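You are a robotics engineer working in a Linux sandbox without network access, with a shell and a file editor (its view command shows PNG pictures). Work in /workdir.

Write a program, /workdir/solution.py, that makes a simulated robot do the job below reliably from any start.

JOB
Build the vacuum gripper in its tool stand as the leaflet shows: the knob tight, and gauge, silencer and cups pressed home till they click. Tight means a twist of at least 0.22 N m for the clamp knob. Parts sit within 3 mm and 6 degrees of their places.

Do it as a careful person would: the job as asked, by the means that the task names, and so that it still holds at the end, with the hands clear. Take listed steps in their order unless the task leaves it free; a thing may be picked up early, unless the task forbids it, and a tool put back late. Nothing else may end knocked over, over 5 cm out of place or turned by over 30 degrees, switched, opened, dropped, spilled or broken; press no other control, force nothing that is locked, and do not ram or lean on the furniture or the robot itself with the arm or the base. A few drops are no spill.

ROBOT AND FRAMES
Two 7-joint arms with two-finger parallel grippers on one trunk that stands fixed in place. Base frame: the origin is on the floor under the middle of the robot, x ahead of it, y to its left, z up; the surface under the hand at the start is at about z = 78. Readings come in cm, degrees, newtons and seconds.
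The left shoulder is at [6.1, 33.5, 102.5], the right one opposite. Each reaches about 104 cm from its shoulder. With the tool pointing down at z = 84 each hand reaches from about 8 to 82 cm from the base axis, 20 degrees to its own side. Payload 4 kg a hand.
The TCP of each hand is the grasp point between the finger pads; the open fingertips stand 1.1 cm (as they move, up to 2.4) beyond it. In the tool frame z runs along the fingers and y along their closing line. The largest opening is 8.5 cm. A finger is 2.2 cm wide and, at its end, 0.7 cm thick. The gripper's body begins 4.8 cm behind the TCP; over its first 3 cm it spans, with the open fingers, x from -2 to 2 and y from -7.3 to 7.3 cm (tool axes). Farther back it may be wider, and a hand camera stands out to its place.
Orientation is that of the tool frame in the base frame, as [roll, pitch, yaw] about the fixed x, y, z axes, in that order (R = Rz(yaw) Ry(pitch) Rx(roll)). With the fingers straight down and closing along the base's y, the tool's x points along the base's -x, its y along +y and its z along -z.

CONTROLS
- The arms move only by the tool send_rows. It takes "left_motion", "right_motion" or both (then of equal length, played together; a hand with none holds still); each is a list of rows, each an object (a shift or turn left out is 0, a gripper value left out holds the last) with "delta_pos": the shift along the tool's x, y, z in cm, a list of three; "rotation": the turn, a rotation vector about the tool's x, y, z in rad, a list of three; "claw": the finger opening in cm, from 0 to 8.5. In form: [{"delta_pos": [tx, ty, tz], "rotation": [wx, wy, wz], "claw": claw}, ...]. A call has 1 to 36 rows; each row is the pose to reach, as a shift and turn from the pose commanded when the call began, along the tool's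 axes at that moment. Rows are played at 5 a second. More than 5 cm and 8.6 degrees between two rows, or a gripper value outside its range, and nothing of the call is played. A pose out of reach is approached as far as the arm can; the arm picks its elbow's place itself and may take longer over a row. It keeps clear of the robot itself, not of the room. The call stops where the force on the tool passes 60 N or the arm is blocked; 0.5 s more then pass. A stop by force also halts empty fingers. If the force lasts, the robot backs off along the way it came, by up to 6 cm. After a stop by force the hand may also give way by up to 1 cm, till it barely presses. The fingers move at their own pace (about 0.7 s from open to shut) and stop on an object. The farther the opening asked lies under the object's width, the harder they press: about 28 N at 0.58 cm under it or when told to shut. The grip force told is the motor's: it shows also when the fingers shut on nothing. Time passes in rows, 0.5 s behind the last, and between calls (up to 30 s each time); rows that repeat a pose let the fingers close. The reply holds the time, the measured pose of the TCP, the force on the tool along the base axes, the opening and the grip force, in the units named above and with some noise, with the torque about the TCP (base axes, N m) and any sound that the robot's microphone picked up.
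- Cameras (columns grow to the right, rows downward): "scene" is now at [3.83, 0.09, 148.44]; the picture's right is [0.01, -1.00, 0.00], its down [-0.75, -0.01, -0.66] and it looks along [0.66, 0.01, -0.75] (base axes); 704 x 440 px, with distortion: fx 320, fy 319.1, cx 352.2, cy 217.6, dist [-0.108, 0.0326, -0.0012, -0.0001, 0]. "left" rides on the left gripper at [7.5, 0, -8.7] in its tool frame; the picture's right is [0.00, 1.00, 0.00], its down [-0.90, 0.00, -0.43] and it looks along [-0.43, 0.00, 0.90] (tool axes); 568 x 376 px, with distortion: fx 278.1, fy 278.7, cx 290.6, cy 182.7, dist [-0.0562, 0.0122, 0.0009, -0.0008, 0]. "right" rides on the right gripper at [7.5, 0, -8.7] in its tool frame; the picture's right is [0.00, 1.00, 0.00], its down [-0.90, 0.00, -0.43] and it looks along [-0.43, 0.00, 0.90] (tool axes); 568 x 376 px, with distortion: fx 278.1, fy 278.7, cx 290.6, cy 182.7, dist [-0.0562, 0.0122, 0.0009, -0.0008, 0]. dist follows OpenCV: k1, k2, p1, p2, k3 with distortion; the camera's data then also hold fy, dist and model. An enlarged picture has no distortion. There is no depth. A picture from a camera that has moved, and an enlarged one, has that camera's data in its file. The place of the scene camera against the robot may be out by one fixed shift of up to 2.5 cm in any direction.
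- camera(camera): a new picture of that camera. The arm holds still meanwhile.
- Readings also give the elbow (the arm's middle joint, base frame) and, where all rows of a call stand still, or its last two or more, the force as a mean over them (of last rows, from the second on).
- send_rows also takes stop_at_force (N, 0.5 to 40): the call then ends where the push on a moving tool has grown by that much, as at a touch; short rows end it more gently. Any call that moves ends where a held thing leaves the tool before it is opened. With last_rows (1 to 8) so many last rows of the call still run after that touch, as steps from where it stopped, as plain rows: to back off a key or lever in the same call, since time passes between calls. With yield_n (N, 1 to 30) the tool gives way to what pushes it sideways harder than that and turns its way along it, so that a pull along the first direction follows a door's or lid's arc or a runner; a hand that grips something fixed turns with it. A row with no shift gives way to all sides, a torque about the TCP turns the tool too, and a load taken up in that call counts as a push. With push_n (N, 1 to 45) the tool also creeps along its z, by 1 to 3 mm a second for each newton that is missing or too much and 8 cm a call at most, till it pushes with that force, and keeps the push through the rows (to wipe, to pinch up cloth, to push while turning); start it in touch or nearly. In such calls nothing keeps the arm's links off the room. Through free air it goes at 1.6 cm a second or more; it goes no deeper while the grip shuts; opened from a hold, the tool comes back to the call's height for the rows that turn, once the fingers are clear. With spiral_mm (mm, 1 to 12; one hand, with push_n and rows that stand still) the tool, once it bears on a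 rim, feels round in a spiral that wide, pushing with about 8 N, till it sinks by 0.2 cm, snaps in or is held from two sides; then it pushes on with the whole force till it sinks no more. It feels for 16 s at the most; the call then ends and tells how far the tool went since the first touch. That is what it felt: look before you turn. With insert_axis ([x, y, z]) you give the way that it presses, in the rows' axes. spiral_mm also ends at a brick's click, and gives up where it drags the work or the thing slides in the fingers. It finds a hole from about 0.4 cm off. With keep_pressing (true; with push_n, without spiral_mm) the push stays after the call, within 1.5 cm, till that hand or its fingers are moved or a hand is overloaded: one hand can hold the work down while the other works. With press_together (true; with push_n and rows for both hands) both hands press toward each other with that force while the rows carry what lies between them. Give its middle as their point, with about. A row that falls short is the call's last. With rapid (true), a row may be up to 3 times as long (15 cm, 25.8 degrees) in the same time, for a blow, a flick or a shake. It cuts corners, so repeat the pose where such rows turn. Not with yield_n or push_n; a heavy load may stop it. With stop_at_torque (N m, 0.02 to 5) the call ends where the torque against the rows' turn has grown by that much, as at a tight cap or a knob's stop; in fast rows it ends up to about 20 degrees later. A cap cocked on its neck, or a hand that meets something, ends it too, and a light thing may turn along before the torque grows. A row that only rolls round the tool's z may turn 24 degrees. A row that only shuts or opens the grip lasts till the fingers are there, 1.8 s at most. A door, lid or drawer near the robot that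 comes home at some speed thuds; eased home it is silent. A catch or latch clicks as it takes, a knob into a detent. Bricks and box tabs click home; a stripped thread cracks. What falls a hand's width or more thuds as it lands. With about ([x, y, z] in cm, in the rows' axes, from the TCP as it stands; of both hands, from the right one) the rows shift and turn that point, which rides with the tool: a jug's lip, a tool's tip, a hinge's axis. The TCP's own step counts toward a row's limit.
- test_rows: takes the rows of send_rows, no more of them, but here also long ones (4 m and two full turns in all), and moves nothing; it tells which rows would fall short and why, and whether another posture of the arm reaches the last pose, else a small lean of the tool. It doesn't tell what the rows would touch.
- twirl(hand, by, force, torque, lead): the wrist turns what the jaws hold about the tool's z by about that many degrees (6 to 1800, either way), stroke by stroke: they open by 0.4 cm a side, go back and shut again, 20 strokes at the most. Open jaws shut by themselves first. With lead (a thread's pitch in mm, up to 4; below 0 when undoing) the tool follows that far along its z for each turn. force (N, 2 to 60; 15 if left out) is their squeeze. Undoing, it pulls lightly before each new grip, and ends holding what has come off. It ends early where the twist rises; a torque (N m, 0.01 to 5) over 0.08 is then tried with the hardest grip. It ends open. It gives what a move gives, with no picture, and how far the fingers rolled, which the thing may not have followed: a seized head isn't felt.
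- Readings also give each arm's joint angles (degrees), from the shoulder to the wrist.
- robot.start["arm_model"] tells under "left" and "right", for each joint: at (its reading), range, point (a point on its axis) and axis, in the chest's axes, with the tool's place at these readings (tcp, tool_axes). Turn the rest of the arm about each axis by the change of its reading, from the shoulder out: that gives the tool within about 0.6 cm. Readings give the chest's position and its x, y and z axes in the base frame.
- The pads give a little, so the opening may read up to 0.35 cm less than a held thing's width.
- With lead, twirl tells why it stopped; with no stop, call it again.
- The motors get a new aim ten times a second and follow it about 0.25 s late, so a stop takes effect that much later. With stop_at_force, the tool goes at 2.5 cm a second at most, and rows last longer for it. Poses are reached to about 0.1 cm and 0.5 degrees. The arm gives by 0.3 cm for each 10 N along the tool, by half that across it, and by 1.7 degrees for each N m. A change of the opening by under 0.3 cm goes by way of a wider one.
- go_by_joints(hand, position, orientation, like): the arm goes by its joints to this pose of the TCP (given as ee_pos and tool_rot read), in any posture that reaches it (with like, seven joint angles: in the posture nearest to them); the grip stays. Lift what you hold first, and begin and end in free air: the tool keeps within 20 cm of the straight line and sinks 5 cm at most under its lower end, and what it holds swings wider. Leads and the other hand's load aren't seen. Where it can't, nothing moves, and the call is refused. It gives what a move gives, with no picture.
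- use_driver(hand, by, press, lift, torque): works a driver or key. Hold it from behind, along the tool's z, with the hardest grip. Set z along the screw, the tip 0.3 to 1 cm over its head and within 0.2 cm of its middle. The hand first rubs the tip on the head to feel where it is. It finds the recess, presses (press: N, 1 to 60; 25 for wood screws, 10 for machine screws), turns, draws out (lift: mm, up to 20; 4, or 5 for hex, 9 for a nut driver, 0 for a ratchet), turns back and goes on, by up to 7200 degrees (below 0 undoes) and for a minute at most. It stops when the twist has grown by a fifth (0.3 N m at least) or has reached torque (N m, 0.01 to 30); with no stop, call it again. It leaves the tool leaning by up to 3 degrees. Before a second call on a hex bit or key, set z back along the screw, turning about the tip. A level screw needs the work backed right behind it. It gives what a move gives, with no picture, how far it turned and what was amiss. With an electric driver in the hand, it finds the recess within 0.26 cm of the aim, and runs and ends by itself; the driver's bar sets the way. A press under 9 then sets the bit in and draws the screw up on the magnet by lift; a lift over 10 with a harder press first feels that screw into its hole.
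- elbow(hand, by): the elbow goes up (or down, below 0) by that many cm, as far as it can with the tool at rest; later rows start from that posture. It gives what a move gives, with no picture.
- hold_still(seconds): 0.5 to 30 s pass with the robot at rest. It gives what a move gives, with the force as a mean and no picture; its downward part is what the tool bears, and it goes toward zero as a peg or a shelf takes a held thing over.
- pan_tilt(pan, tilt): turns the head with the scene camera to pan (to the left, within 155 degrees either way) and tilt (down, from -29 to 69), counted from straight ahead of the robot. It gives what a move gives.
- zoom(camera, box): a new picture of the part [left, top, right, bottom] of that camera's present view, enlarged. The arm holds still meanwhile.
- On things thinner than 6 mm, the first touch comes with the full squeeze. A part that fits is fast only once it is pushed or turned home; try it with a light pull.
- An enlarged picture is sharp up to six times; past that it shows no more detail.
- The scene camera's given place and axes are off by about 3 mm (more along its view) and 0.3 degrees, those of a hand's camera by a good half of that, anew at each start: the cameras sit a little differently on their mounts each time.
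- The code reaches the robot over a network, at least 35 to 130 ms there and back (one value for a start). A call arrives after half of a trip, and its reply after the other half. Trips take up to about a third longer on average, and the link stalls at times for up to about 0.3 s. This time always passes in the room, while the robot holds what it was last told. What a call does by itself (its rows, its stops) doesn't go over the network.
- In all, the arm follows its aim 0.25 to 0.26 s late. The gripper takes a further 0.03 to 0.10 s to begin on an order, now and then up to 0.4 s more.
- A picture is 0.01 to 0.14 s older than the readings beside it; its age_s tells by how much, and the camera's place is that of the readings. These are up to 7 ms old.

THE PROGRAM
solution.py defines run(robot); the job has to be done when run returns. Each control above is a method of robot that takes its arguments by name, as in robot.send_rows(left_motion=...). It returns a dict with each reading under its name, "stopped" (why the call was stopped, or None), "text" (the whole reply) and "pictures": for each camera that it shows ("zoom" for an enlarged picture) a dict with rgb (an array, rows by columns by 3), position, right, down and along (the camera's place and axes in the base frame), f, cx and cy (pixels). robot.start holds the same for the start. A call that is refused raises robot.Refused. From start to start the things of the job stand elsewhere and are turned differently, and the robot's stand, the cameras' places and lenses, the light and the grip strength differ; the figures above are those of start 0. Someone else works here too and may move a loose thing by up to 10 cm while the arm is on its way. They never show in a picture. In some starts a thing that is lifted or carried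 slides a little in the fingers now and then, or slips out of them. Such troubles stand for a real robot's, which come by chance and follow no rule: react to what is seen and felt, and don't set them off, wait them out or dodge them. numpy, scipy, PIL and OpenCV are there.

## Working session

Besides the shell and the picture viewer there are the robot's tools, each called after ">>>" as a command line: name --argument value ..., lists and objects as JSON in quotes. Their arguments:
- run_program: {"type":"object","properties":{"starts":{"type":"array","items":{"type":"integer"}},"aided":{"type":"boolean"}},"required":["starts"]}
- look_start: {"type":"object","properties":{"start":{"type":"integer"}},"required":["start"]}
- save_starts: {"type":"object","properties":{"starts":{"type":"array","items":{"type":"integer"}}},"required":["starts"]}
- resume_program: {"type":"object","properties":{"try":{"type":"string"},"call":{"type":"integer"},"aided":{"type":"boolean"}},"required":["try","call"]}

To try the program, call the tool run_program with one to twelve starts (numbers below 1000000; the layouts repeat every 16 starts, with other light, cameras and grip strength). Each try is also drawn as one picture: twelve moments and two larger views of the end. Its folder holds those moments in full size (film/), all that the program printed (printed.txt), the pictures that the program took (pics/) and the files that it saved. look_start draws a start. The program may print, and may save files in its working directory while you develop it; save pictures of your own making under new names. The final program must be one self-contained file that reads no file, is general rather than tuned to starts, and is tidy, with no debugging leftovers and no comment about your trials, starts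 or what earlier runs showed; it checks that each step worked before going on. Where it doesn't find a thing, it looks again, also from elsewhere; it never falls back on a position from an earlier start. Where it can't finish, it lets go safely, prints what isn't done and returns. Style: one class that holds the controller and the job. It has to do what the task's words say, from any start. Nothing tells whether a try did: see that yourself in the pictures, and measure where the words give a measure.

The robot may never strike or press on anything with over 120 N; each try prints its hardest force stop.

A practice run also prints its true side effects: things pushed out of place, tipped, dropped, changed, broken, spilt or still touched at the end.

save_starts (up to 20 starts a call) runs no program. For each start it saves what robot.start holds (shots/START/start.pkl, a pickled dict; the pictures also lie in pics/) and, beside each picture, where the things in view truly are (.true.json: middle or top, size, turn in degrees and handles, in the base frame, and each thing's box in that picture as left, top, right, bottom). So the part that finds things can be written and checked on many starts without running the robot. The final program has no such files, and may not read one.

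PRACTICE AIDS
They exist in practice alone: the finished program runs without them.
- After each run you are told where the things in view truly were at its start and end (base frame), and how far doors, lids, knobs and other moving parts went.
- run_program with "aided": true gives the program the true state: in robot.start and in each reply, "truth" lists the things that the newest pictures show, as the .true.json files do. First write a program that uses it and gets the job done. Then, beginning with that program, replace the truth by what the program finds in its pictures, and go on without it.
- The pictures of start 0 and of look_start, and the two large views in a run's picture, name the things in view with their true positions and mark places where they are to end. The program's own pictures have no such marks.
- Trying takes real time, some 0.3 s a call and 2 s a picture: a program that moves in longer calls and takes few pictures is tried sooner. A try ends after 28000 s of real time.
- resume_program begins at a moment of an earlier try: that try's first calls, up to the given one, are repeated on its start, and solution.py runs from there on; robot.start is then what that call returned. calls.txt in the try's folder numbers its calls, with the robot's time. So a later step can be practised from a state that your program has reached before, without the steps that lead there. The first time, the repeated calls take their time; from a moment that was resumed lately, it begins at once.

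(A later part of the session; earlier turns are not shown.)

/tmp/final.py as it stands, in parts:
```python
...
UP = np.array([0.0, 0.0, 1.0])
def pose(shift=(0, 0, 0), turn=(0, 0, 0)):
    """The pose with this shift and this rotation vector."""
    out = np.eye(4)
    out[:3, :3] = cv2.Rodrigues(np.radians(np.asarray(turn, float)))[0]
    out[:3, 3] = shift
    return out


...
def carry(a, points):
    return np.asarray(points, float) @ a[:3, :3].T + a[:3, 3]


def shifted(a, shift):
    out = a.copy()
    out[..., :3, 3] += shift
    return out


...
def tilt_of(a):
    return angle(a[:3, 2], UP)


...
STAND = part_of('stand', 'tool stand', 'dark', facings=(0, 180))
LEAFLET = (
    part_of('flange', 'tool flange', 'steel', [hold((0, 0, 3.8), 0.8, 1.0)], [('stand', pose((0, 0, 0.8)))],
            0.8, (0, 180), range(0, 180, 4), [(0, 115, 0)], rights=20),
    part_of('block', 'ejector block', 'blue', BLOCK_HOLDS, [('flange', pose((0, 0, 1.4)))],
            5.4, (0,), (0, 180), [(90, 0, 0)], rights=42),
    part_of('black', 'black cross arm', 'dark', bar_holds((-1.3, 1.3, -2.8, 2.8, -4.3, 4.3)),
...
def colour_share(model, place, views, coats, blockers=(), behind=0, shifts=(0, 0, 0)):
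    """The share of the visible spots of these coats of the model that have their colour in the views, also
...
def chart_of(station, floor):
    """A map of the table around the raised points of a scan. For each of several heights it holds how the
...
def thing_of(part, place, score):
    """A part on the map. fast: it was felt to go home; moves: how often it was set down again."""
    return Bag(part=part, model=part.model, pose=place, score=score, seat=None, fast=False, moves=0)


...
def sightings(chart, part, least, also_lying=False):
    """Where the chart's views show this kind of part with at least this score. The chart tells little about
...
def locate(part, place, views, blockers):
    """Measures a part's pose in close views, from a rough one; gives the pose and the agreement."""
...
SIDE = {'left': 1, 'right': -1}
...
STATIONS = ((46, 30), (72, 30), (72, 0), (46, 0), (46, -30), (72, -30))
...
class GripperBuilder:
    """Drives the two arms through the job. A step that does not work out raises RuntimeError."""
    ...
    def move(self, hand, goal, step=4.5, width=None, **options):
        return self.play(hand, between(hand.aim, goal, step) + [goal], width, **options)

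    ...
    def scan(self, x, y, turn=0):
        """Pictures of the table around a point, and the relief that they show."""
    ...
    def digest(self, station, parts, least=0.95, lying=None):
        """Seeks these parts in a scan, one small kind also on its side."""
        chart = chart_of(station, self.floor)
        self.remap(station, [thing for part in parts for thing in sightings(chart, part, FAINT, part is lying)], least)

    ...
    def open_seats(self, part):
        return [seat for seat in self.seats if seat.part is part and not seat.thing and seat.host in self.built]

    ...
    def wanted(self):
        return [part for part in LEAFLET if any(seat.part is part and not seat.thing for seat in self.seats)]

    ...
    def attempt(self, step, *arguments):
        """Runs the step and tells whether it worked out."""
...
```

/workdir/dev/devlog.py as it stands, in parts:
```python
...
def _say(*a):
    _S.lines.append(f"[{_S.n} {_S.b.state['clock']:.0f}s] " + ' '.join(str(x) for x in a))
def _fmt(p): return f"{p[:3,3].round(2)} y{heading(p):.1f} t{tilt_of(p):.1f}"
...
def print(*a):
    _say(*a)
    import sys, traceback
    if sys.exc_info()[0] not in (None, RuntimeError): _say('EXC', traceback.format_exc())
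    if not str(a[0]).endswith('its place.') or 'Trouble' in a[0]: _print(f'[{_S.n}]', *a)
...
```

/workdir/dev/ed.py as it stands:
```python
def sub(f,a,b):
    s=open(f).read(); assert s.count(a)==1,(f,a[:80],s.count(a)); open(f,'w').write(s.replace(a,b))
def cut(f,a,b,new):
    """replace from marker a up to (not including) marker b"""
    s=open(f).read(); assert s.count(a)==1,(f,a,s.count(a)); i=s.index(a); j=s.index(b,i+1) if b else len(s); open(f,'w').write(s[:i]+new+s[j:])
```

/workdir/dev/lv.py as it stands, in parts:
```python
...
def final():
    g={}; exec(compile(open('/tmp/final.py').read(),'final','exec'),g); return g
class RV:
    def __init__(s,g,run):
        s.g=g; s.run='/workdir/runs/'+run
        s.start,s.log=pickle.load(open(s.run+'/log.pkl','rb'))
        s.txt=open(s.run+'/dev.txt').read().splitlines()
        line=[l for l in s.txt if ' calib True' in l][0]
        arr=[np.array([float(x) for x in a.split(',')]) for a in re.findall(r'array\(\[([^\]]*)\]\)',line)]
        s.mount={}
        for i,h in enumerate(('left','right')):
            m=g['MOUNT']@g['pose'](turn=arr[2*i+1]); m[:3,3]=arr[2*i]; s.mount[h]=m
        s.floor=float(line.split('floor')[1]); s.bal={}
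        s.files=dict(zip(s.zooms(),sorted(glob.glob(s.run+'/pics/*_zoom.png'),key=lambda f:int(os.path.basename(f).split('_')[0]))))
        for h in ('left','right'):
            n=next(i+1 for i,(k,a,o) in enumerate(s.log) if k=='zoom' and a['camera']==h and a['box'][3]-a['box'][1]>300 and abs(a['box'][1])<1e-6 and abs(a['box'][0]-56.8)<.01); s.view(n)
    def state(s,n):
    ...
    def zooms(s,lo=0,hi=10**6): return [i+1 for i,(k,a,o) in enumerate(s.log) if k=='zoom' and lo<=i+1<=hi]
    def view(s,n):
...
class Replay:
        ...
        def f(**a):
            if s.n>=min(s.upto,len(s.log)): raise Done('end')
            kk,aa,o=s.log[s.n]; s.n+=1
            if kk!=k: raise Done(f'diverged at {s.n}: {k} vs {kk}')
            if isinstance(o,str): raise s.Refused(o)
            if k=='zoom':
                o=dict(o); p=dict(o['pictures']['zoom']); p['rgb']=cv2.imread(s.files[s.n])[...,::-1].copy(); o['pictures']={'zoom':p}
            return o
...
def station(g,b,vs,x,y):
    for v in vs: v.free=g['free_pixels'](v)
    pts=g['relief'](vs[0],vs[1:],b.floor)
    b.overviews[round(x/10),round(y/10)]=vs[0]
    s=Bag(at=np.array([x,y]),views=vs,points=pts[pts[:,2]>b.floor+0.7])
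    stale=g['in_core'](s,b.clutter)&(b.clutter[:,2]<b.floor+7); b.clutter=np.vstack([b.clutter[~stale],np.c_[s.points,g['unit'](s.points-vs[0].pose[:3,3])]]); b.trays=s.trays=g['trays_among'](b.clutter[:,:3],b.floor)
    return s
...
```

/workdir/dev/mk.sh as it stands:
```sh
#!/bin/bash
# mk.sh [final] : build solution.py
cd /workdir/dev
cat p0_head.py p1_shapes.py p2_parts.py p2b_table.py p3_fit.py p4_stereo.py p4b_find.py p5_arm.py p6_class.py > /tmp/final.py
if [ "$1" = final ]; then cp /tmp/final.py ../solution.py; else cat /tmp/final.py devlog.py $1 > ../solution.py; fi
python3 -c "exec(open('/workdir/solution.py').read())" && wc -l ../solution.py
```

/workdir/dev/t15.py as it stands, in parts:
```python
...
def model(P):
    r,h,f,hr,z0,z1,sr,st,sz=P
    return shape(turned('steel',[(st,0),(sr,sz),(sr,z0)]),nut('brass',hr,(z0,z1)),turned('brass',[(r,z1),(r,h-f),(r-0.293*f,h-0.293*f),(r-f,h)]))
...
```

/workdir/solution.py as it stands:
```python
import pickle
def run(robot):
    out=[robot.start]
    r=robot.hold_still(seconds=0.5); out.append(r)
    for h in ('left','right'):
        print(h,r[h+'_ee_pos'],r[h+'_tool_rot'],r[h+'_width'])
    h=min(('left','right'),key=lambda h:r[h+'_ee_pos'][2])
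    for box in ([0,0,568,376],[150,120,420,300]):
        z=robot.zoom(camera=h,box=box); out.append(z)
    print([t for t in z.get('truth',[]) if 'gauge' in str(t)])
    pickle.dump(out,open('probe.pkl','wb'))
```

```bash
cd /workdir; ls -la runs/039_start262 runs/039_start262/pics | head -30; cd dev; cat p4b_find.py | sed -n 1,217p
```

```text
runs/039_start262:
total 3680
drwxr-xr-x   4 agent agent    4096 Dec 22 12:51 .
drwxr-xr-x 119 agent agent    4096 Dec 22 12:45 ..
-rw-r--r--   1 agent agent    5438 Jan  1  1970 calls.txt
drwxr-xr-x   2 agent agent    4096 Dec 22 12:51 film
-rw-r--r--   1 agent agent 1789578 Jan  1  1970 film.png
drwxr-xr-x   2 agent agent    4096 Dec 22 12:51 pics
-rw-r--r--   1 agent agent     241 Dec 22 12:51 printed.txt
-rw-r--r--   1 agent agent 1942561 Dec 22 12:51 probe.pkl
-rw-r--r--   1 agent agent     467 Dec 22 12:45 solution.py

runs/039_start262/pics:
total 744
drwxr-xr-x 2 agent agent   4096 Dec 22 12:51 .
drwxr-xr-x 4 agent agent   4096 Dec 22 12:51 ..
-rw-r--r-- 1 agent agent    199 Jan  1  1970 309_zoom.json
-rw-r--r-- 1 agent agent 222353 Jan  1  1970 309_zoom.png
-rw-r--r-- 1 agent agent    199 Jan  1  1970 311_zoom.json
-rw-r--r-- 1 agent agent 278226 Jan  1  1970 311_zoom.png
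-rw-r--r-- 1 agent agent    199 Jan  1  1970 312_zoom.json
-rw-r--r-- 1 agent agent 235881 Jan  1  1970 312_zoom.png
# Ranges of hue, saturation and brightness, for a picture in which the table looks like TABLE_COLOUR.
TABLE_COLOUR = np.array([1.17, 1.0, 0.8])
TINTS = {'dark': ((-60, 0, 0), (300, 0.24, 135)), 'blue': ((190, 0.3, 40), (235, 1, 400)),
         'orange': ((11, 0.45, 90), (28, 1, 400)), 'red': ((-15, 0.3, 60), (12, 1, 400)),
         'green': ((118, 0.25, 40), (170, 1, 400)), 'brass': ((27, 0.43, 50), (58, 1, 400)),
         'white': ((-60, 0, 120), (300, 0.2, 400)), 'steel': ((-60, 0, 90), (300, 0.2, 400))}
DULL = ('dark', 'white', 'steel')
GRID, LEVELS = 1 / 7, np.arange(0.5, 4.6, 0.5)
SHIFTS = corners(np.arange(-7, 8) / 4, np.arange(-7, 8) / 4, (0,))


def tint(view, colour):
    """1 where the view has this colour, else 0."""
    if colour not in view.tints:
        hsv = cv2.cvtColor(view.image * view.balance, cv2.COLOR_RGB2HSV)
        hsv[..., 0] = (hsv[..., 0] + 60) % 360 - 60
        view.tints[colour] = (cv2.inRange(hsv, *np.array(TINTS[colour], float)) > 0).astype(np.float32)
    return view.tints[colour]


def colour_share(model, place, views, coats, blockers=(), behind=0, shifts=(0, 0, 0)):
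    """The share of the visible spots of these coats of the model that have their colour in the views, also
    for several shifts of it at once. Blockers count up to so far behind the spots."""
    hits = [np.zeros((len(np.atleast_2d(shifts)), 1))]
    for view in views:
        for colour, spots in coats:
            points = carry(place, spots[~hidden(model, carry(inverse(place), view.pose[:3, 3]), spots)])
            points = points[in_sight(view, points + behind * unit(points - view.pose[:3, 3]), blockers)]
            if len(points):
                hits.append(sample(tint(view, colour), project(view, points + np.reshape(shifts, (-1, 1, 3)))))
    return np.hstack(hits).mean(1).squeeze()[()]


def edges_near(view, pixels):
    """For each of eight directions, how clear an edge that runs so is to be seen within so many pixels."""
    if pixels not in view.tints:
        (dx, dy), layers = view.slopes, []
        disc = cv2.getStructuringElement(cv2.MORPH_ELLIPSE, [2 * pixels + 1] * 2)
        for a in np.arange(8, dtype=np.float32) * np.float32(np.pi / 8):
            along, across = [np.linalg.norm(dx * np.cos(b) + dy * np.sin(b), axis=2) for b in (a, a + np.pi / 2)]
            clear = ramp(across - 1.5 * along - view.grain)
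            layers.append(cv2.dilate(clear / (clear + 4), disc))
        view.tints[pixels] = np.array(layers)
    return view.tints[pixels]


def promising(model, places, shifts, views, blockers=(), within=0.12):
    """These poses, each moved by the best of the shifts, in the order of how well the views' edges and
    colours bear them out."""
    coats, found = [(colour, spots[::len(model.skin) // 200 + 1]) for colour, spots in model.coats], []
    for place in places:
        seen, total = np.zeros(len(shifts)), 1.0
        for view in views:
            edges = visible_edges(model, place, view, blockers)[::1 + 2 * model.long]
            points = carry(place, edges[:, :3])
            along = project(view, carry(place, edges[:, :3] + 0.01 * edges[:, 3:6])) - project(view, points)
            layer = np.rint(np.arctan2(along[:, 1], along[:, 0]) * 8 / np.pi).astype(int) % 8
            x, y = np.rint(project(view, points + shifts[:, None])).astype(int).clip(0, view.size - 1).T
            blur = round(within * view.f / np.linalg.norm(places[0][:3, 3] - view.pose[:3, 3]))
            seen, total = seen + edges[:, 6] @ edges_near(view, blur)[layer[:, None], y, x], total + edges[:, 6].sum()
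        merit = seen / total + 0.6 * colour_share(model, place, views, coats, blockers, 0, shifts)
        found.append((merit.max(), shifted(place, shifts[merit.argmax()])))
    return [place for _, place in sorted(found, key=lambda f: -f[0])]


def turned_about(model, place, yaws, tips=(0,)):
    """The pose turned about the model's middle, by these angles about the upright and up or down."""
    middle, level = pose(carry(place, model.skin.mean(0))), unit(np.cross(UP, place[:3, 2]))
    return [middle @ spin(yaw) @ pose(turn=tip * level) @ inverse(middle) @ place for yaw in yaws for tip in tips]


def spill(part, place, views):
    """The share of a bright part's colour, in and around its outline, that lies outside of the outline."""
    if part.colour in DULL:
        return 0.0
    steps, outside, total = np.linspace(-1, 1, 31) * (part.model.radius + 1.2), 0.0, 1.0
    for view in views:
        points = carry(place, part.model.middle) + corners(steps, steps, (0,)) @ view.pose[:3, :3].T
        eye, local = carry(inverse(place), view.pose[:3, 3]), carry(inverse(place), points)
        coloured = sample(tint(view, part.colour), project(view, points)[None])[0]
        outside += coloured[~hidden(part.model, eye, 2 * local - eye, 0.2)].sum()
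        total += coloured.sum()
    return outside / total


def from_above(chart, view, image, z):
    """The view's image of the plane at height z, drawn on the chart's grid."""
    pixels = np.array([[0, 0], [1, 0], [1, 0.5], [0, 0.5]]) * view.size
    cells = (on_level(view, pixels, z)[:, :2] - chart.origin) / GRID
    return cv2.warpPerspective(image, cv2.getPerspectiveTransform(*np.float32([pixels, cells])), chart.size)


def in_core(station, points):
    """Which points lie where the scan sees best."""
    return np.linalg.norm(points[..., :2] - station.at, axis=-1) < 14


def chart_of(station, floor):
    """A map of the table around the raised points of a scan. For each of several heights it holds how the
    edges run that the views show there, as cosine and sine of the doubled angle."""
    near = (np.abs(station.points[:, :2] - station.at).max(1) < 22) & (station.points[:, 2] < floor + 7)
    points, views = np.vstack([station.points[near, :2], station.at]), station.views
    origin = points.min(0) - 16
    size = tuple(((points.max(0) + 16 - origin) / GRID).astype(int))
    chart = Bag(origin=origin, size=size, views=views, floor=floor, trays=station.trays, lines=[])
    empty = np.ones(size[::-1], np.uint8)
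    empty[tuple(((points - origin) / GRID).astype(int).T[::-1])] = 0
    chart.away = cv2.distanceTransform(empty, cv2.DIST_L2, 3) * GRID
    for z in floor + LEVELS:
        total, count = 0, 0.3
        for view in views:
            image, free = from_above(chart, view, view.image, z), from_above(chart, view, view.free, z) > 0.99
            dx, dy = cv2.Scharr(image, -1, 1, 0) / 32, cv2.Scharr(image, -1, 0, 1) / 32
            xx, yy, xy = [cv2.transform(p, np.ones((1, 3))) for p in (dx * dx, dy * dy, dx * dy)]
            total += np.dstack([xx - yy, 2 * xy]) * (free / (xx + yy + (4 + view.grain) ** 2))[..., None]
            count += free.astype(np.float32)[..., None]
        chart.lines.append(cv2.GaussianBlur(total / count, (0, 0), 0.7))
    chart.lines = np.array(chart.lines).reshape(-1, 2)
    return chart


def resting(model, turn):
    """The model's pose when, turned like this, it lies on the plane z = 0 with its middle over the origin."""
    place = pose(turn=turn)
    return shifted(place, -np.r_[carry(place, model.middle)[:2], carry(place, model.corners)[:, 2].min()])


def spread(items, count, weights=None):
    """So many of the items, evenly picked."""
    sums = np.cumsum(np.ones(len(items)) if weights is None else weights)
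    return items[np.searchsorted(sums, (np.arange(count) + 0.5) * sums[-1] / count)]


def proposals(chart, part, rest, yaws):
    """Where on the chart the part might lie in this resting pose, as (merit, pose), the best first."""
    model, (width, height) = part.model, chart.size
    eye = carry(inverse(rest), 100 * UP)
    edges = edges_from(model, eye)
    along = edges[:, 3:6] @ rest[:3, :3].T
    along = spread(np.c_[carry(rest, edges[:, :3]), along], 90, edges[:, 6] * np.hypot(*along[:, :2].T))
    level = np.abs(along[:, 2:3] + 0.2 - LEVELS).argmin(1) * width * height
    spots = spread(carry(rest, part.spots[~hidden(model, eye, part.spots)]), 20)
    z = chart.floor + 0.2 + spots[:, 2].mean()
    colour = sum(from_above(chart, v, tint(v, part.colour) * v.free, z) for v in chart.views)
    colour /= sum(from_above(chart, v, v.free, z) for v in chart.views) + 0.1
    gate = (cv2.GaussianBlur(colour, (0, 0), 0.8 / GRID) > 0.15) & (chart.away < 0.3 * model.radius + 1.2)
    if len(yaws) > 1:
        gate[1::2] = gate[:, 1::2] = False
    cells, merits, turns = np.flatnonzero(gate), np.zeros(width * height), np.zeros(width * height)
    for yaw in yaws:
        turn = spin(yaw)
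        steps = [np.rint(carry(turn, p)[:, :2] / GRID).astype(int) @ [1, width] for p in (along[:, :3], spots)]
        share = colour.ravel()[cells[:, None] + steps[1]].mean(1)
        kept, share = cells[share > 0.25], share[share > 0.25]
        doubled = 2 * (np.arctan2(along[:, 4], along[:, 3]) + np.radians(yaw))
        wanted = -np.c_[np.cos(doubled), np.sin(doubled)].astype(np.float32) / len(doubled)
        merit = np.tensordot(chart.lines[kept[:, None] + steps[0] + level], wanted) * np.minimum(0.4 + share, 1)
        better = merit > merits[kept]
        merits[kept[better]], turns[kept[better]] = merit[better], yaw
    best_nearby = cv2.dilate(merits.reshape(height, -1), np.ones((13, 13))).ravel()
    peaks = np.flatnonzero((merits > 0.2) & (merits == best_nearby))
    places = np.c_[chart.origin + GRID * np.c_[peaks % width, peaks // width], np.full(len(peaks), chart.floor)]
    for tray in chart.trays:
        places[off_rim(tray, places) < 0, 2] += TRAY_FLOOR
    return [(merits[peaks[i]], pose(places[i], (0, 0, turns[peaks[i]])) @ rest) for i in np.argsort(-merits[peaks])]


def thing_of(part, place, score):
    """A part on the map. fast: it was felt to go home; moves: how often it was set down again."""
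    return Bag(part=part, model=part.model, pose=place, score=score, seat=None, fast=False, moves=0)


def overlap(a, b):
    """Whether the first thing is in good part inside of the second."""
    inner = carry(a.pose, a.model.middle + 0.7 * (a.model.skin - a.model.middle))
    return np.mean(distance(b.model, carry(inverse(b.pose), inner)) < 0) > 0.15


def rests_near(model, turns, hint):
    """The poses in which the part can rest, in these ways, where the rough pose has it."""
    foot = (*carry(hint, model.middle)[:2], carry(hint, model.corners)[:, 2].min())
    yaws = heading(hint) + np.r_[-3:4:3, 177:184:3] if model.long else range(0, 360, 15)
    return [pose(foot, (0, 0, yaw)) @ resting(model, turn)
            for turn in turns for yaw in (yaws if max(turn) % 180 or model.long else [0])]


def sightings(chart, part, least, also_lying=False):
    """Where the chart's views show this kind of part with at least this score. The chart tells little about
    how a part lies on its side, so that is sought in the views themselves."""
    def sighting(place, score):
        score -= ramp(0.5 - colour_share(model, place, views, model.coats))
        return thing_of(part, place, score - min(ramp(spill(part, place, views) - 0.1), 0.4) * (score > least))

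    def lying_sighting(start):
        place, match = fit(model, start, views, (0.3, 0.3, 0.1, 4, 4, 10), reach=0.2, axes=np.eye(4))
        bright = [coat for coat in model.coats if coat[0] not in DULL]
        return sighting(place, 1.6 * match + (0.5 * colour_share(model, place, views, bright) - 0.15 if bright else 0))

    model, views, found, hints = part.model, chart.views, [], []
    lying = [turn for turn in part.rests if max(turn) % 180]
    for turn in part.rests if also_lying else [turn for turn in part.rests if turn not in lying]:
        yaws = range(0, 360, 4) if model.long else range(0, 360, 12) if turn in lying else [0]
        for merit, place in proposals(chart, part, resting(model, turn), yaws)[:len(part.seats) + 2]:
            hints.append((merit, place))
            if turn not in lying:
                place, match = fit(model, place, views, (0.5, 0.5, 0.2, 1, 1, 3), axes=np.eye(4))
                found.append(sighting(place, merit + match))
    tried = [carry(thing.pose, model.middle) for thing in found if thing.score > 1.35]
    for _, hint in sorted(hints, key=lambda hint: -hint[0]) if also_lying and lying else ():
        middle = carry(hint, model.middle)
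        if len(tried) < 8 and all(np.linalg.norm((at - middle)[:2]) > 1.5 for at in tried):
            tried.append(middle)
            starts = promising(model, rests_near(model, lying, hint), SHIFTS, views)[:3]
            found.append(max(map(lying_sighting, starts), key=lambda thing: thing.score))
    return [thing for thing in found if thing.score > least]
```

View /workdir/runs/039_start262/pics/309_zoom.png

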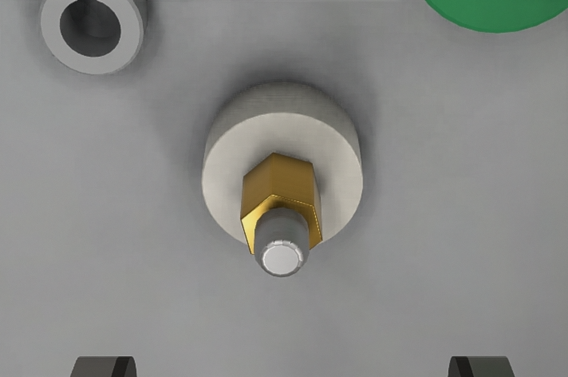

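```bash
cd /workdir/dev; grep -n "^def \|^    \"\"\"" p3_fit.py p1_shapes.py | cut -c1-170; sed -n '/^def shape/,/^def [a-z]*(/p' p1_shapes.py | head -40; sed -n '/^def fit(/,/^def fit_mount/p' p3_fit.py | head -70
```

```text
p3_fit.py:4:def view_of(picture):
p3_fit.py:5:    """A picture without distortion, with its camera and its colour gradients."""
p3_fit.py:14:def project(view, points):
p3_fit.py:19:def sample(image, pixels):
p3_fit.py:20:    """The image's values at an (n, m, 2) array of pixels; 0 outside of it."""
p3_fit.py:24:def in_sight(view, points, blockers):
p3_fit.py:25:    """Which points are in the picture and behind none of the blockers, given as (model, pose)."""
p3_fit.py:37:def visible_edges(model, place, view, blockers):
p3_fit.py:42:def match_edges(edges, place, view, reach):
p3_fit.py:43:    """Seeks each edge point within reach (cm) across its edge. Gives the offsets found (cm), their
p3_fit.py:71:def equations(match, about):
p3_fit.py:72:    """Weighted linear equations of the match for a small shift and turn (radians) in the frame about."""
p3_fit.py:80:def solve(system):
p3_fit.py:81:    """The least-squares solution of several blocks of linear equations."""
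p3_fit.py:85:def agreement(model, place, views, blockers=(), within=0.015):
p3_fit.py:86:    """The share of the visible edges' length that the pictures show where the model has it."""
p3_fit.py:93:def fit(model, place, views, slack, blockers=(), reach=0.3, axes=None):
p3_fit.py:94:    """Moves the model till its edges lie on the pictures' edges; gives its pose and the agreement. slack
p3_fit.py:112:def guess_mount(model, place, views, rise):
p3_fit.py:113:    """First guesses for fit_mount, from how far the thing seems shifted in each of the views."""
p3_fit.py:128:def fit_mount(model, first, views, rise):
p3_fit.py:129:    """Fits a level thing's pose, whose height may be off by rise, and the camera's mount on the hand
p1_shapes.py:4:def circle(radius, z, at=(0, 0), count=24):
p1_shapes.py:9:def ring(radius, z, at=(0, 0), faces=((0, 0), (0, 0))):
p1_shapes.py:10:    """A round edge. Each row holds a point, its tangent, the length that it stands for and, for an edge
p1_shapes.py:19:def line(a, b):
p1_shapes.py:27:def frame(xs, ys, z):
p1_shapes.py:28:    """The four edges of a level rectangle."""
p1_shapes.py:33:def corners(xs, ys, zs):
p1_shapes.py:37:def brick(colour, xs, ys, zs):
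p1_shapes.py:43:def turned(colour, profile, at=(0, 0), rims=()):
p1_shapes.py:44:    """A convex body of revolution from (radius, z) pairs; rims lists the pairs that are sharp edges."""
p1_shapes.py:52:def nut(colour, radius, zs):
p1_shapes.py:53:    """A six-sided body. Its edges are faint, so they count for less than their length."""
p1_shapes.py:59:def plain(colour, points):
p1_shapes.py:60:    """A convex body that hides and blocks, but whose edges are not looked for."""
p1_shapes.py:64:def mark(colour, points):
p1_shapes.py:65:    """Paint that tells which way round a part is."""
p1_shapes.py:69:def planes_of(points):
p1_shapes.py:74:def skin_of(points, spacing):
p1_shapes.py:75:    """Evenly strewn points on the hull of a convex body."""
p1_shapes.py:86:def shape(*pieces):
p1_shapes.py:87:    """Joins bodies, edges and marks into one model."""
p1_shapes.py:103:def distance(model, points):
p1_shapes.py:104:    """About how far the points (in the model's frame) are from it; below 0 inside."""
p1_shapes.py:109:def hidden(model, eye, points, margin=-0.015):
p1_shapes.py:110:    """Which points the model, grown by the margin, hides from the eye (all in the model's frame)."""
p1_shapes.py:120:def edges_from(model, eye):
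p1_shapes.py:121:    """The model's edges and outlines that can be seen from the eye."""
def shape(*pieces):
    """Joins bodies, edges and marks into one model."""
    bodies = [p for p in pieces if hasattr(p, 'corners')]
    hulls = [planes_of(b.corners) for b in bodies]
    coats = [(b.colour, skin_of(b.corners, 0.4)) for b in bodies]
    every = np.vstack([b.corners for b in bodies])
    middle = (every.min(0) + every.max(0)) / 2
    radius = np.linalg.norm(every - middle, axis=1).max()
    return Bag(planes=np.vstack(hulls), first=np.cumsum([0] + [len(h) for h in hulls[:-1]]),
               edges=np.vstack([getattr(p, 'edges', np.zeros((0, 13))) for p in pieces]),
               flanks=np.array([f for p in pieces for f in getattr(p, 'flanks', [])]).reshape(-1, 6),
               coats=[(colour, points) for colour, points in coats if colour],
               marks=[(p.colour, p.spots) for p in pieces if hasattr(p, 'spots')],
               skin=np.vstack([points for _, points in coats] + [every[ConvexHull(every).vertices]]),
               corners=every, middle=middle, radius=radius, long=radius > 5)


def distance(model, points):
def fit(model, place, views, slack, blockers=(), reach=0.3, axes=None):
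    """Moves the model till its edges lie on the pictures' edges; gives its pose and the agreement. slack
    holds how far the given pose may be off: three shifts and three turns about the model's middle, along
    the model's own axes unless others are given."""
    centre = pose(model.middle, (0, 0, 0) if axes is None else turn_of(inverse(place) @ axes))
    stiffness = 1 / np.r_[slack[:3], np.radians(slack[3:])]
    first = place
    for level in np.geomspace(reach, 0.03, 4):
        edges = [visible_edges(model, place, view, blockers) for view in views]
        for _ in range(3):
            matches = [match_edges(e, place, v, level) for e, v in zip(edges, views) if len(e)]
            back = inverse(place @ centre) @ first @ centre
            system = [equations(m, place @ centre) for m in matches]
            system.append((np.diag(stiffness), stiffness * np.r_[back[:3, 3], np.radians(turn_of(back))]))
            step = solve(system)
            place = place @ centre @ pose(step[:3], np.degrees(step[3:])) @ inverse(centre)
    return place, agreement(model, place, views, blockers)


def guess_mount(model, place, views, rise):
    """First guesses for fit_mount, from how far the thing seems shifted in each of the views."""
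    def merit(shift):
        match = match_edges(edges, shifted(place, shift), view, 0.1)
        return match.merit @ match.length

    steps, system = np.arange(-0.9, 1, 0.15), [(np.diag([0.01, 0.01, 0.15 / rise, 0.05, 0.05]), np.zeros(5))]
    for view in views:
        view.pose = view.tool @ MOUNT
        edges, across = visible_edges(model, place, view, []), view.pose[:3, :2].T
        if len(edges):
            system.append((np.c_[across, -np.eye(2)], across @ max(corners(steps, steps, (0,)), key=merit)))
    step = solve(system)
    return shifted(place, step[:3]), MOUNT @ pose((*step[3:], 0))


def fit_mount(model, first, views, rise):
```

```bash
cd /workdir/dev; grep calib ../runs/037_start262/dev.txt; python3 - <<'E'
from lv import *
g=final(); r=RV(g,'037_start262')
am={h:{'point':np.array(r.start['arm_model'][h]['point']).tolist()} for h in ('left','right')}
line=[l for l in r.txt if ' calib True' in l][0].split('] ',1)[1]
open('res262.py','w').write(f'''
# ---- resume harness for 036_start262 (dev only)
_AM={am!r}
_MOUNT={ {h:m.tolist() for h,m in r.mount.items()}!r}
_run=run
def run(robot):
    start=dict(robot.hold_still(seconds=0.5)); start['arm_model']=_AM
    start['pictures']={{h:robot.camera(camera=h)['pictures'][h] for h in SIDE}}
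    class R:
        Refused=robot.Refused
        def __getattr__(s,k): return getattr(robot,k)
    r=R(); r.start=start; _run(r)
def _survey(self):
    _say({line!r})
    self.floor={r.floor}
    for h in self.hands: h.mount=np.array(_MOUNT[h.name]); h.parked=h.name=='left'
    P={{p.kind:p for p in LEAFLET+(STAND,)}}
    for k,at,yaw in (('stand',(62.9,2.7,78.8),-89),('flange',(51.1,2.9,81.4),-24),('block',(62.9,2.6,81.1),-89),('black',(62.9,2.5,84.1),-44),('orange',(62.9,1.9,84.8),40),('knob',(65,0.3,84.3),55)):
        t=thing_of(P[k],pose(at,(0,0,yaw))@pose((0,0,-P[k].model.middle[2])),np.inf); t.seat=True
        self.things.append(t); self.built[k]=t
        for s in self.seats:
            if s.part is P[k]: s.thing=t
    self.move(self.hands[1],shifted(self.hands[1].aim,10*UP))
    for x,y in STATIONS[3:]+((58.4,-23.1),):
        self.digest(self.scan(x,y),self.wanted()); _say('scan',x,y,[(_fmt(t.pose),round(t.score,2)) for t in self.things if t.part.kind=='gauge'])
def _build(self):
    _survey(self); part=LEAFLET[5]
    for _ in range(_TRIES):
        if self.open_seats(part) and not self.attempt(self.install, part):
            self.attempt(self.recover, part)
GripperBuilder.build=_build
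_TRIES=2
''')
E
./mk.sh res262.py
```

```text
[48 73s] calib True [62.88  2.69 77.98] y-89.1 t0.0 [(array([ 7.76,  0.08, -9.18]), array([ 0.04, -0.21, -0.12])), (array([ 7.53,  0.06, -8.87]), array([-0.29, -0.03,  0.06]))] floor 77.98
1974 ../solution.py
```

>>> resume_program --try "036_start262" --call 270 --aided true

```text
start 262: the program ran to its end; ended at 680 s after 66 calls; force stops 0; side effects: none; picture: runs/040_start262/film.png
truly, at the start (base frame, cm): tool stand middle [62.9, 2.7, 78.8], turned -89.0 degrees; tool flange middle [51.1, 3.3, 81.4], turned -24.0 degrees; ejector block middle [51.1, 36.4, 79.9], turned 90.0 degrees; black cross arm middle [77.9, 32.8, 80.1], turned 110.0 degrees; orange cross arm middle [70.8, 14.7, 80.1], turned -1.0 degrees; spacer sleeve middle [46.6, -8.0, 78.9], turned 180.0 degrees; spacer sleeve middle [62.5, -8.6, 78.9], turned 72.0 degrees; spacer sleeve middle [57.3, -35.9, 79.3], turned -44.0 degrees; spacer sleeve middle [50.5, -33.6, 79.3], turned -40.0 degrees; clamp knob middle [72.3, 5.5, 78.9], turned 89.0 degrees; vacuum gauge middle [58.4, -23.1, 80.4], turned 96.0 degrees; bronze silencer middle [51.4, -4.3, 80.1], turned -123.0 degrees; suction cup middle [76.2, -18.6, 79.3], turned -43.0 degrees; suction cup middle [77.1, -3.7, 79.3], turned 159.0 degrees; suction cup middle [58.3, -14.0, 79.7], turned -71.0 degrees; suction cup middle [69.3, -29.6, 79.7], turned -30.0 degrees
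truly, at the end (base frame, cm): tool stand middle [62.9, 2.7, 78.8], turned -89.0 degrees; tool flange middle [51.1, 2.9, 81.4], turned -24.0 degrees; ejector block middle [62.9, 2.6, 81.1], turned -89.0 degrees; black cross arm middle [62.9, 2.5, 84.1], turned -44.0 degrees; orange cross arm middle [62.9, 1.9, 84.8], turned 40.0 degrees; spacer sleeve middle [46.6, -8.0, 78.9], turned 180.0 degrees; spacer sleeve middle [62.5, -8.6, 78.9], turned 72.0 degrees; spacer sleeve middle [57.3, -35.9, 79.3], turned -44.0 degrees; spacer sleeve middle [50.5, -33.6, 79.3], turned -40.0 degrees; clamp knob middle [65.0, 0.3, 84.3], turned 55.0 degrees; vacuum gauge middle [33.1, 0.0, 79.6], turned 63.0 degrees; bronze silencer middle [51.4, -4.3, 80.1], turned -123.0 degrees; suction cup middle [76.2, -18.6, 79.3], turned -43.0 degrees; suction cup middle [77.1, -3.7, 79.3], turned 159.0 degrees; suction cup middle [58.3, -14.0, 79.7], turned -71.0 degrees; suction cup middle [69.3, -29.6, 79.7], turned -30.0 degrees
[54] Trouble: unsupported operand type(s) for *: 'float' and 'NoneType'.
[63] Not done: vacuum gauge, silencer, spacer sleeve, spacer sleeve, spacer sleeve, spacer sleeve, suction cup, suction cup, suction cup, suction cup.
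real 109 cpu 19 MB 236
```

```bash
cd /workdir/dev; cut -c1-230 ../runs/040_start262/dev.txt | grep -v "^  \|^$"; sed -n '/^def match_edges/,/^def equations/p;/^def agreement/,/^def fit(/p' p3_fit.py
```

```text
[0 566s] calib True [62.88  2.69 77.98] y-89.1 t0.0 [(array([ 7.76,  0.08, -9.18]), array([ 0.04, -0.21, -0.12])), (array([ 7.53,  0.06, -8.87]), array([-0.29, -0.03,  0.06]))] floor 77.98
[9 578s] scan 46 0 []
[16 586s] scan 46 -30 [('[ 64.5  -25.49  82.32] y-180.0 t180.0', np.float64(0.97))]
[23 594s] scan 72 -30 [('[ 64.43 -25.42  82.34] y179.9 t179.9', np.float64(1.24))]
[30 602s] scan 58.4 -23.1 [('[ 64.43 -25.42  82.34] y179.9 t179.9', np.float64(1.24))]
[30 602s] plan gauge right c64.1 hold(0, 0, 3.3) take [ 65.1 -26.1  81.1] y133 lean[25. 24.] -> TABLE [36.3  0.4 80.5] y147 lean[-30. -46.] (0.3s)
[36 616s]   locate gauge [ 64.52 -25.41  82.42] y33.6 t179.9 moved [0.09 0.01 0.08] m0.88 c0.77
[36 616s] plan gauge right c57.8 hold(0, 0, 3.3) take [ 65.1 -26.3  81.2] y-60 lean[34. 20.] -> TABLE [32.3  0.3 80.6] y-27 lean[-22. -45.] (0.2s)
[44 637s]   grip [ 0.27  0.02 -0.13] [0.  0.  0.3] [0.56 0.84 0.85] w 3.17 37.9
[47 643s] plan gauge left c48.2 hold(0, 0, 3.3) take [35.1 -0.9 80.9] y153 lean[16. 31.] -> seat [63.1  9.5 85.2] y79 lean[-54.  10.] (0.4s)
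[54 658s] Trouble: unsupported operand type(s) for *: 'float' and 'NoneType'.
[54 658s] EXC Traceback (most recent call last):
TypeError: unsupported operand type(s) for *: 'float' and 'NoneType'
[61 668s] recovered sleeve [47. -8.] t0 1.74; sleeve [62. -9.] t0 1.72; sleeve [ 50. -34.] t0 1.69; sleeve [ 57. -36.] t0 1.67; cup [ 58. -14.] t0 1.62; cup [ 76. -19.] t0 1.54; cup [ 69. -30.] t0 1.53; silencer [51. -4.] t0 1.45;
[63 680s] Not done: vacuum gauge, silencer, spacer sleeve, spacer sleeve, spacer sleeve, spacer sleeve, suction cup, suction cup, suction cup, suction cup.
def match_edges(edges, place, view, reach):
    """Seeks each edge point within reach (cm) across its edge. Gives the offsets found (cm), their
    weights, and the direction in space along which each offset lies."""
    points = carry(place, edges[:, :3])
    tangents = edges[:, 3:6] @ place[:3, :3].T
    pixels = project(view, points)
    along = project(view, points + 0.01 * tangents) - pixels
    across = unit(along) @ np.array([[0, 1], [-1, 0]])
    local = carry(inverse(view.pose), points)
    scale = view.f / local[:, 2]
    span = max(reach * scale.mean(), 1.6)
    steps = np.arange(-np.ceil(2 * span) - 1, np.ceil(2 * span) + 2) / 2
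    slopes = [sample(image, pixels[:, None] + steps[:, None] * across[:, None]) for image in view.slopes]
    a, b = across[:, :1, None], across[:, 1:, None]
    strength = np.linalg.norm(slopes[0] * a + slopes[1] * b, axis=2)
    aslant = np.linalg.norm(slopes[1] * a - slopes[0] * b, axis=2)
    low, mid, high = strength[:, :-2], strength[:, 1:-1], strength[:, 2:]
    clear = np.maximum(mid - 1.5 * aslant[:, 1:-1] - view.grain, 0)
    merit = (mid >= low) * (mid > high) * clear / (clear + 4)
    rows = np.arange(len(edges))
    best = (merit * np.exp(-(steps[1:-1] / span) ** 2)).argmax(1)
    low, mid, high = low[rows, best], mid[rows, best], high[rows, best]
    offset = steps[best + 1] + 0.25 * (high - low) / np.maximum(2 * mid - low - high, 1e-6)
    ways = np.c_[across, -(across * local[:, :2]).sum(1) / local[:, 2]] @ view.pose[:3, :3].T
    length = edges[:, 6] * np.linalg.norm(along, axis=1) / (0.01 * scale)
    return Bag(points=points, ways=ways, offset=offset / scale, merit=merit[rows, best], length=length,
               span=span / scale.mean(), pixel=1 / scale.mean())


def equations(match, about):
def agreement(model, place, views, blockers=(), within=0.015):
    """The share of the visible edges' length that the pictures show where the model has it."""
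    edges = [visible_edges(model, place, view, blockers) for view in views]
    matches = [match_edges(e, place, view, 2 * within) for e, view in zip(edges, views) if len(e)]
    found = sum(m.length @ (np.minimum(m.merit * 3, 1) * (np.abs(m.offset) < within + m.pixel)) for m in matches)
    return found / max(sum(m.length.sum() for m in matches), 3.0)


def fit(model, place, views, slack, blockers=(), reach=0.3, axes=None):
```

```bash
cd /workdir/dev; python3 - <<'E'
from ed import *
sub('lv.py',"""            n=next(i+1 for i,(k,a,o) in enumerate(s.log) if k=='zoom' and a['camera']==h and a['box'][3]-a['box'][1]>300 and abs(a['box'][1])<1e-6 and abs(a['box'][0]-56.8)<.01); s.view(n)""",
"""            n=next((i+1 for i,(k,a,o) in enumerate(s.log) if k=='zoom' and a['camera']==h and a['box'][3]-a['box'][1]>300 and abs(a['box'][1])<1e-6 and abs(a['box'][0]-56.8)<.01),0)
            if n: s.view(n)""")
sub('lv.py',"""        s.files=dict(zip(s.zooms(),sorted(glob.glob(s.run+'/pics/*_zoom.png'),key=lambda f:int(os.path.basename(f).split('_')[0]))))""",
"""        s.files=dict(zip(s.zooms(),sorted(glob.glob(s.run+'/pics/*_zoom.png'),key=lambda f:int(os.path.basename(f).split('_')[0]))[-len(s.zooms()):]))""")
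E
cat > t68.py <<'E'
from lv import *
g=final(); globals().update(g); np.set_printoptions(suppress=True,precision=2)
run='040_start262'; r=RV(g,run); zs=r.zooms(); print(zs,len(glob.glob(r.run+'/pics/*_zoom.png')))
part=LEAFLET[5]; f=lambda p:f"{p[:3,3].round(2)} t{tilt_of(p):.0f} low{carry(p,part.model.corners)[:,2].min()-r.floor:.2f}"
b=GripperBuilder(Replay(run)); b.floor=r.floor
close=[r.view(n) for n in zs[12:14]]; roughs=[]
for i,(x,y) in enumerate(STATIONS[3:]+((58.4,-23.1),)):
    s=station(g,b,[r.view(n) for n in zs[3*i:3*i+3]][::-1],x,y)
    for lying in (False,True):
        L=[t for t in sightings(chart_of(s,b.floor),part,0.3,lying) if np.linalg.norm(t.pose[:2,3]-(64.5,-25.4))<4]
        print(x,y,lying,[(f(t.pose),round(float(t.score),2)) for t in L])
    roughs+=[t.pose for t in L if t.score>0.6]
for p in roughs+[pose((64.5,-25.4,78.4-d)) for d in (0,0.9,2.6)]:
    q,m=locate(part,p,close,[],*([r.floor] if locate.__code__.co_argcount>4 else [])); print(f(p),'->',f(q),round(m,2),round(colour_share(part.model,q,close,part.model.coats),2),'mark',round(colour_share(part.model,q,close,part.model.marks),2))
E
python3 t68.py
```

```text
[5, 7, 9, 12, 14, 16, 19, 21, 23, 26, 28, 30, 34, 36, 44, 52, 54, 57, 59, 61] 21
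46 0 False []
46 0 True []
46 -30 False [('[ 64.51 -25.5   82.31] t180 low0.38', 0.97)]
46 -30 True [('[ 64.51 -25.5   82.31] t180 low0.38', 0.97), ('[ 67.75 -24.78  78.76] t66 low0.40', 0.63)]
72 -30 False [('[ 63.46 -25.44  78.34] t0 low0.36', 0.9), ('[ 64.44 -25.43  82.33] t180 low0.40', 1.24)]
72 -30 True [('[ 63.46 -25.44  78.34] t0 low0.36', 0.9), ('[ 64.44 -25.43  82.33] t180 low0.40', 1.24), ('[ 66.93 -26.93  78.79] t67 low0.35', 0.51)]
58.4 -23.1 False [('[ 62.8  -25.24  78.32] t0 low0.34', 0.77), ('[ 64.42 -25.48  82.36] t180 low0.43', 1.03)]
58.4 -23.1 True [('[ 62.8  -25.24  78.32] t0 low0.34', 0.77), ('[ 64.42 -25.48  82.36] t180 low0.43', 1.03), ('[ 66.61 -26.    78.69] t64 low0.39', 0.68), ('[ 67.67 -25.77  78.75] t66 low0.41', 0.64)]
[ 64.51 -25.5   82.31] t180 low0.38 -> [ 64.58 -25.47  82.49] t180 low0.56 0.88 0.77 mark 0.0
[ 67.75 -24.78  78.76] t66 low0.40 -> [ 64.55 -25.44  82.46] t180 low0.52 0.89 0.74 mark 0.0
[ 63.46 -25.44  78.34] t0 low0.36 -> [ 64.53 -25.43  82.45] t180 low0.52 0.82 0.75 mark 0.0
[ 64.44 -25.43  82.33] t180 low0.40 -> [ 64.54 -25.43  82.46] t180 low0.52 0.87 0.75 mark 0.0
[ 62.8  -25.24  78.32] t0 low0.34 -> [ 64.53 -25.43  82.45] t180 low0.52 0.82 0.75 mark 0.0
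[ 64.42 -25.48  82.36] t180 low0.43 -> [ 64.53 -25.43  82.45] t180 low0.52 0.82 0.74 mark 0.0
[ 66.61 -26.    78.69] t64 low0.39 -> [ 64.53 -25.43  82.46] t180 low0.52 0.86 0.75 mark 0.0
[ 67.67 -25.77  78.75] t66 low0.41 -> [ 64.53 -25.43  82.45] t180 low0.52 0.83 0.75 mark 0.0
[ 64.5 -25.4  78.4] t0 low0.42 -> [ 64.57 -25.45  82.46] t180 low0.53 0.89 0.73 mark 0.0
[ 64.5 -25.4  77.5] t0 low-0.48 -> [ 64.52 -25.43  82.45] t180 low0.52 0.83 0.78 mark 0.0
[ 64.5 -25.4  75.8] t0 low-2.18 -> [ 64.54 -25.44  75.91] t0 low-2.07 0.65 0.63 mark 0.0
```

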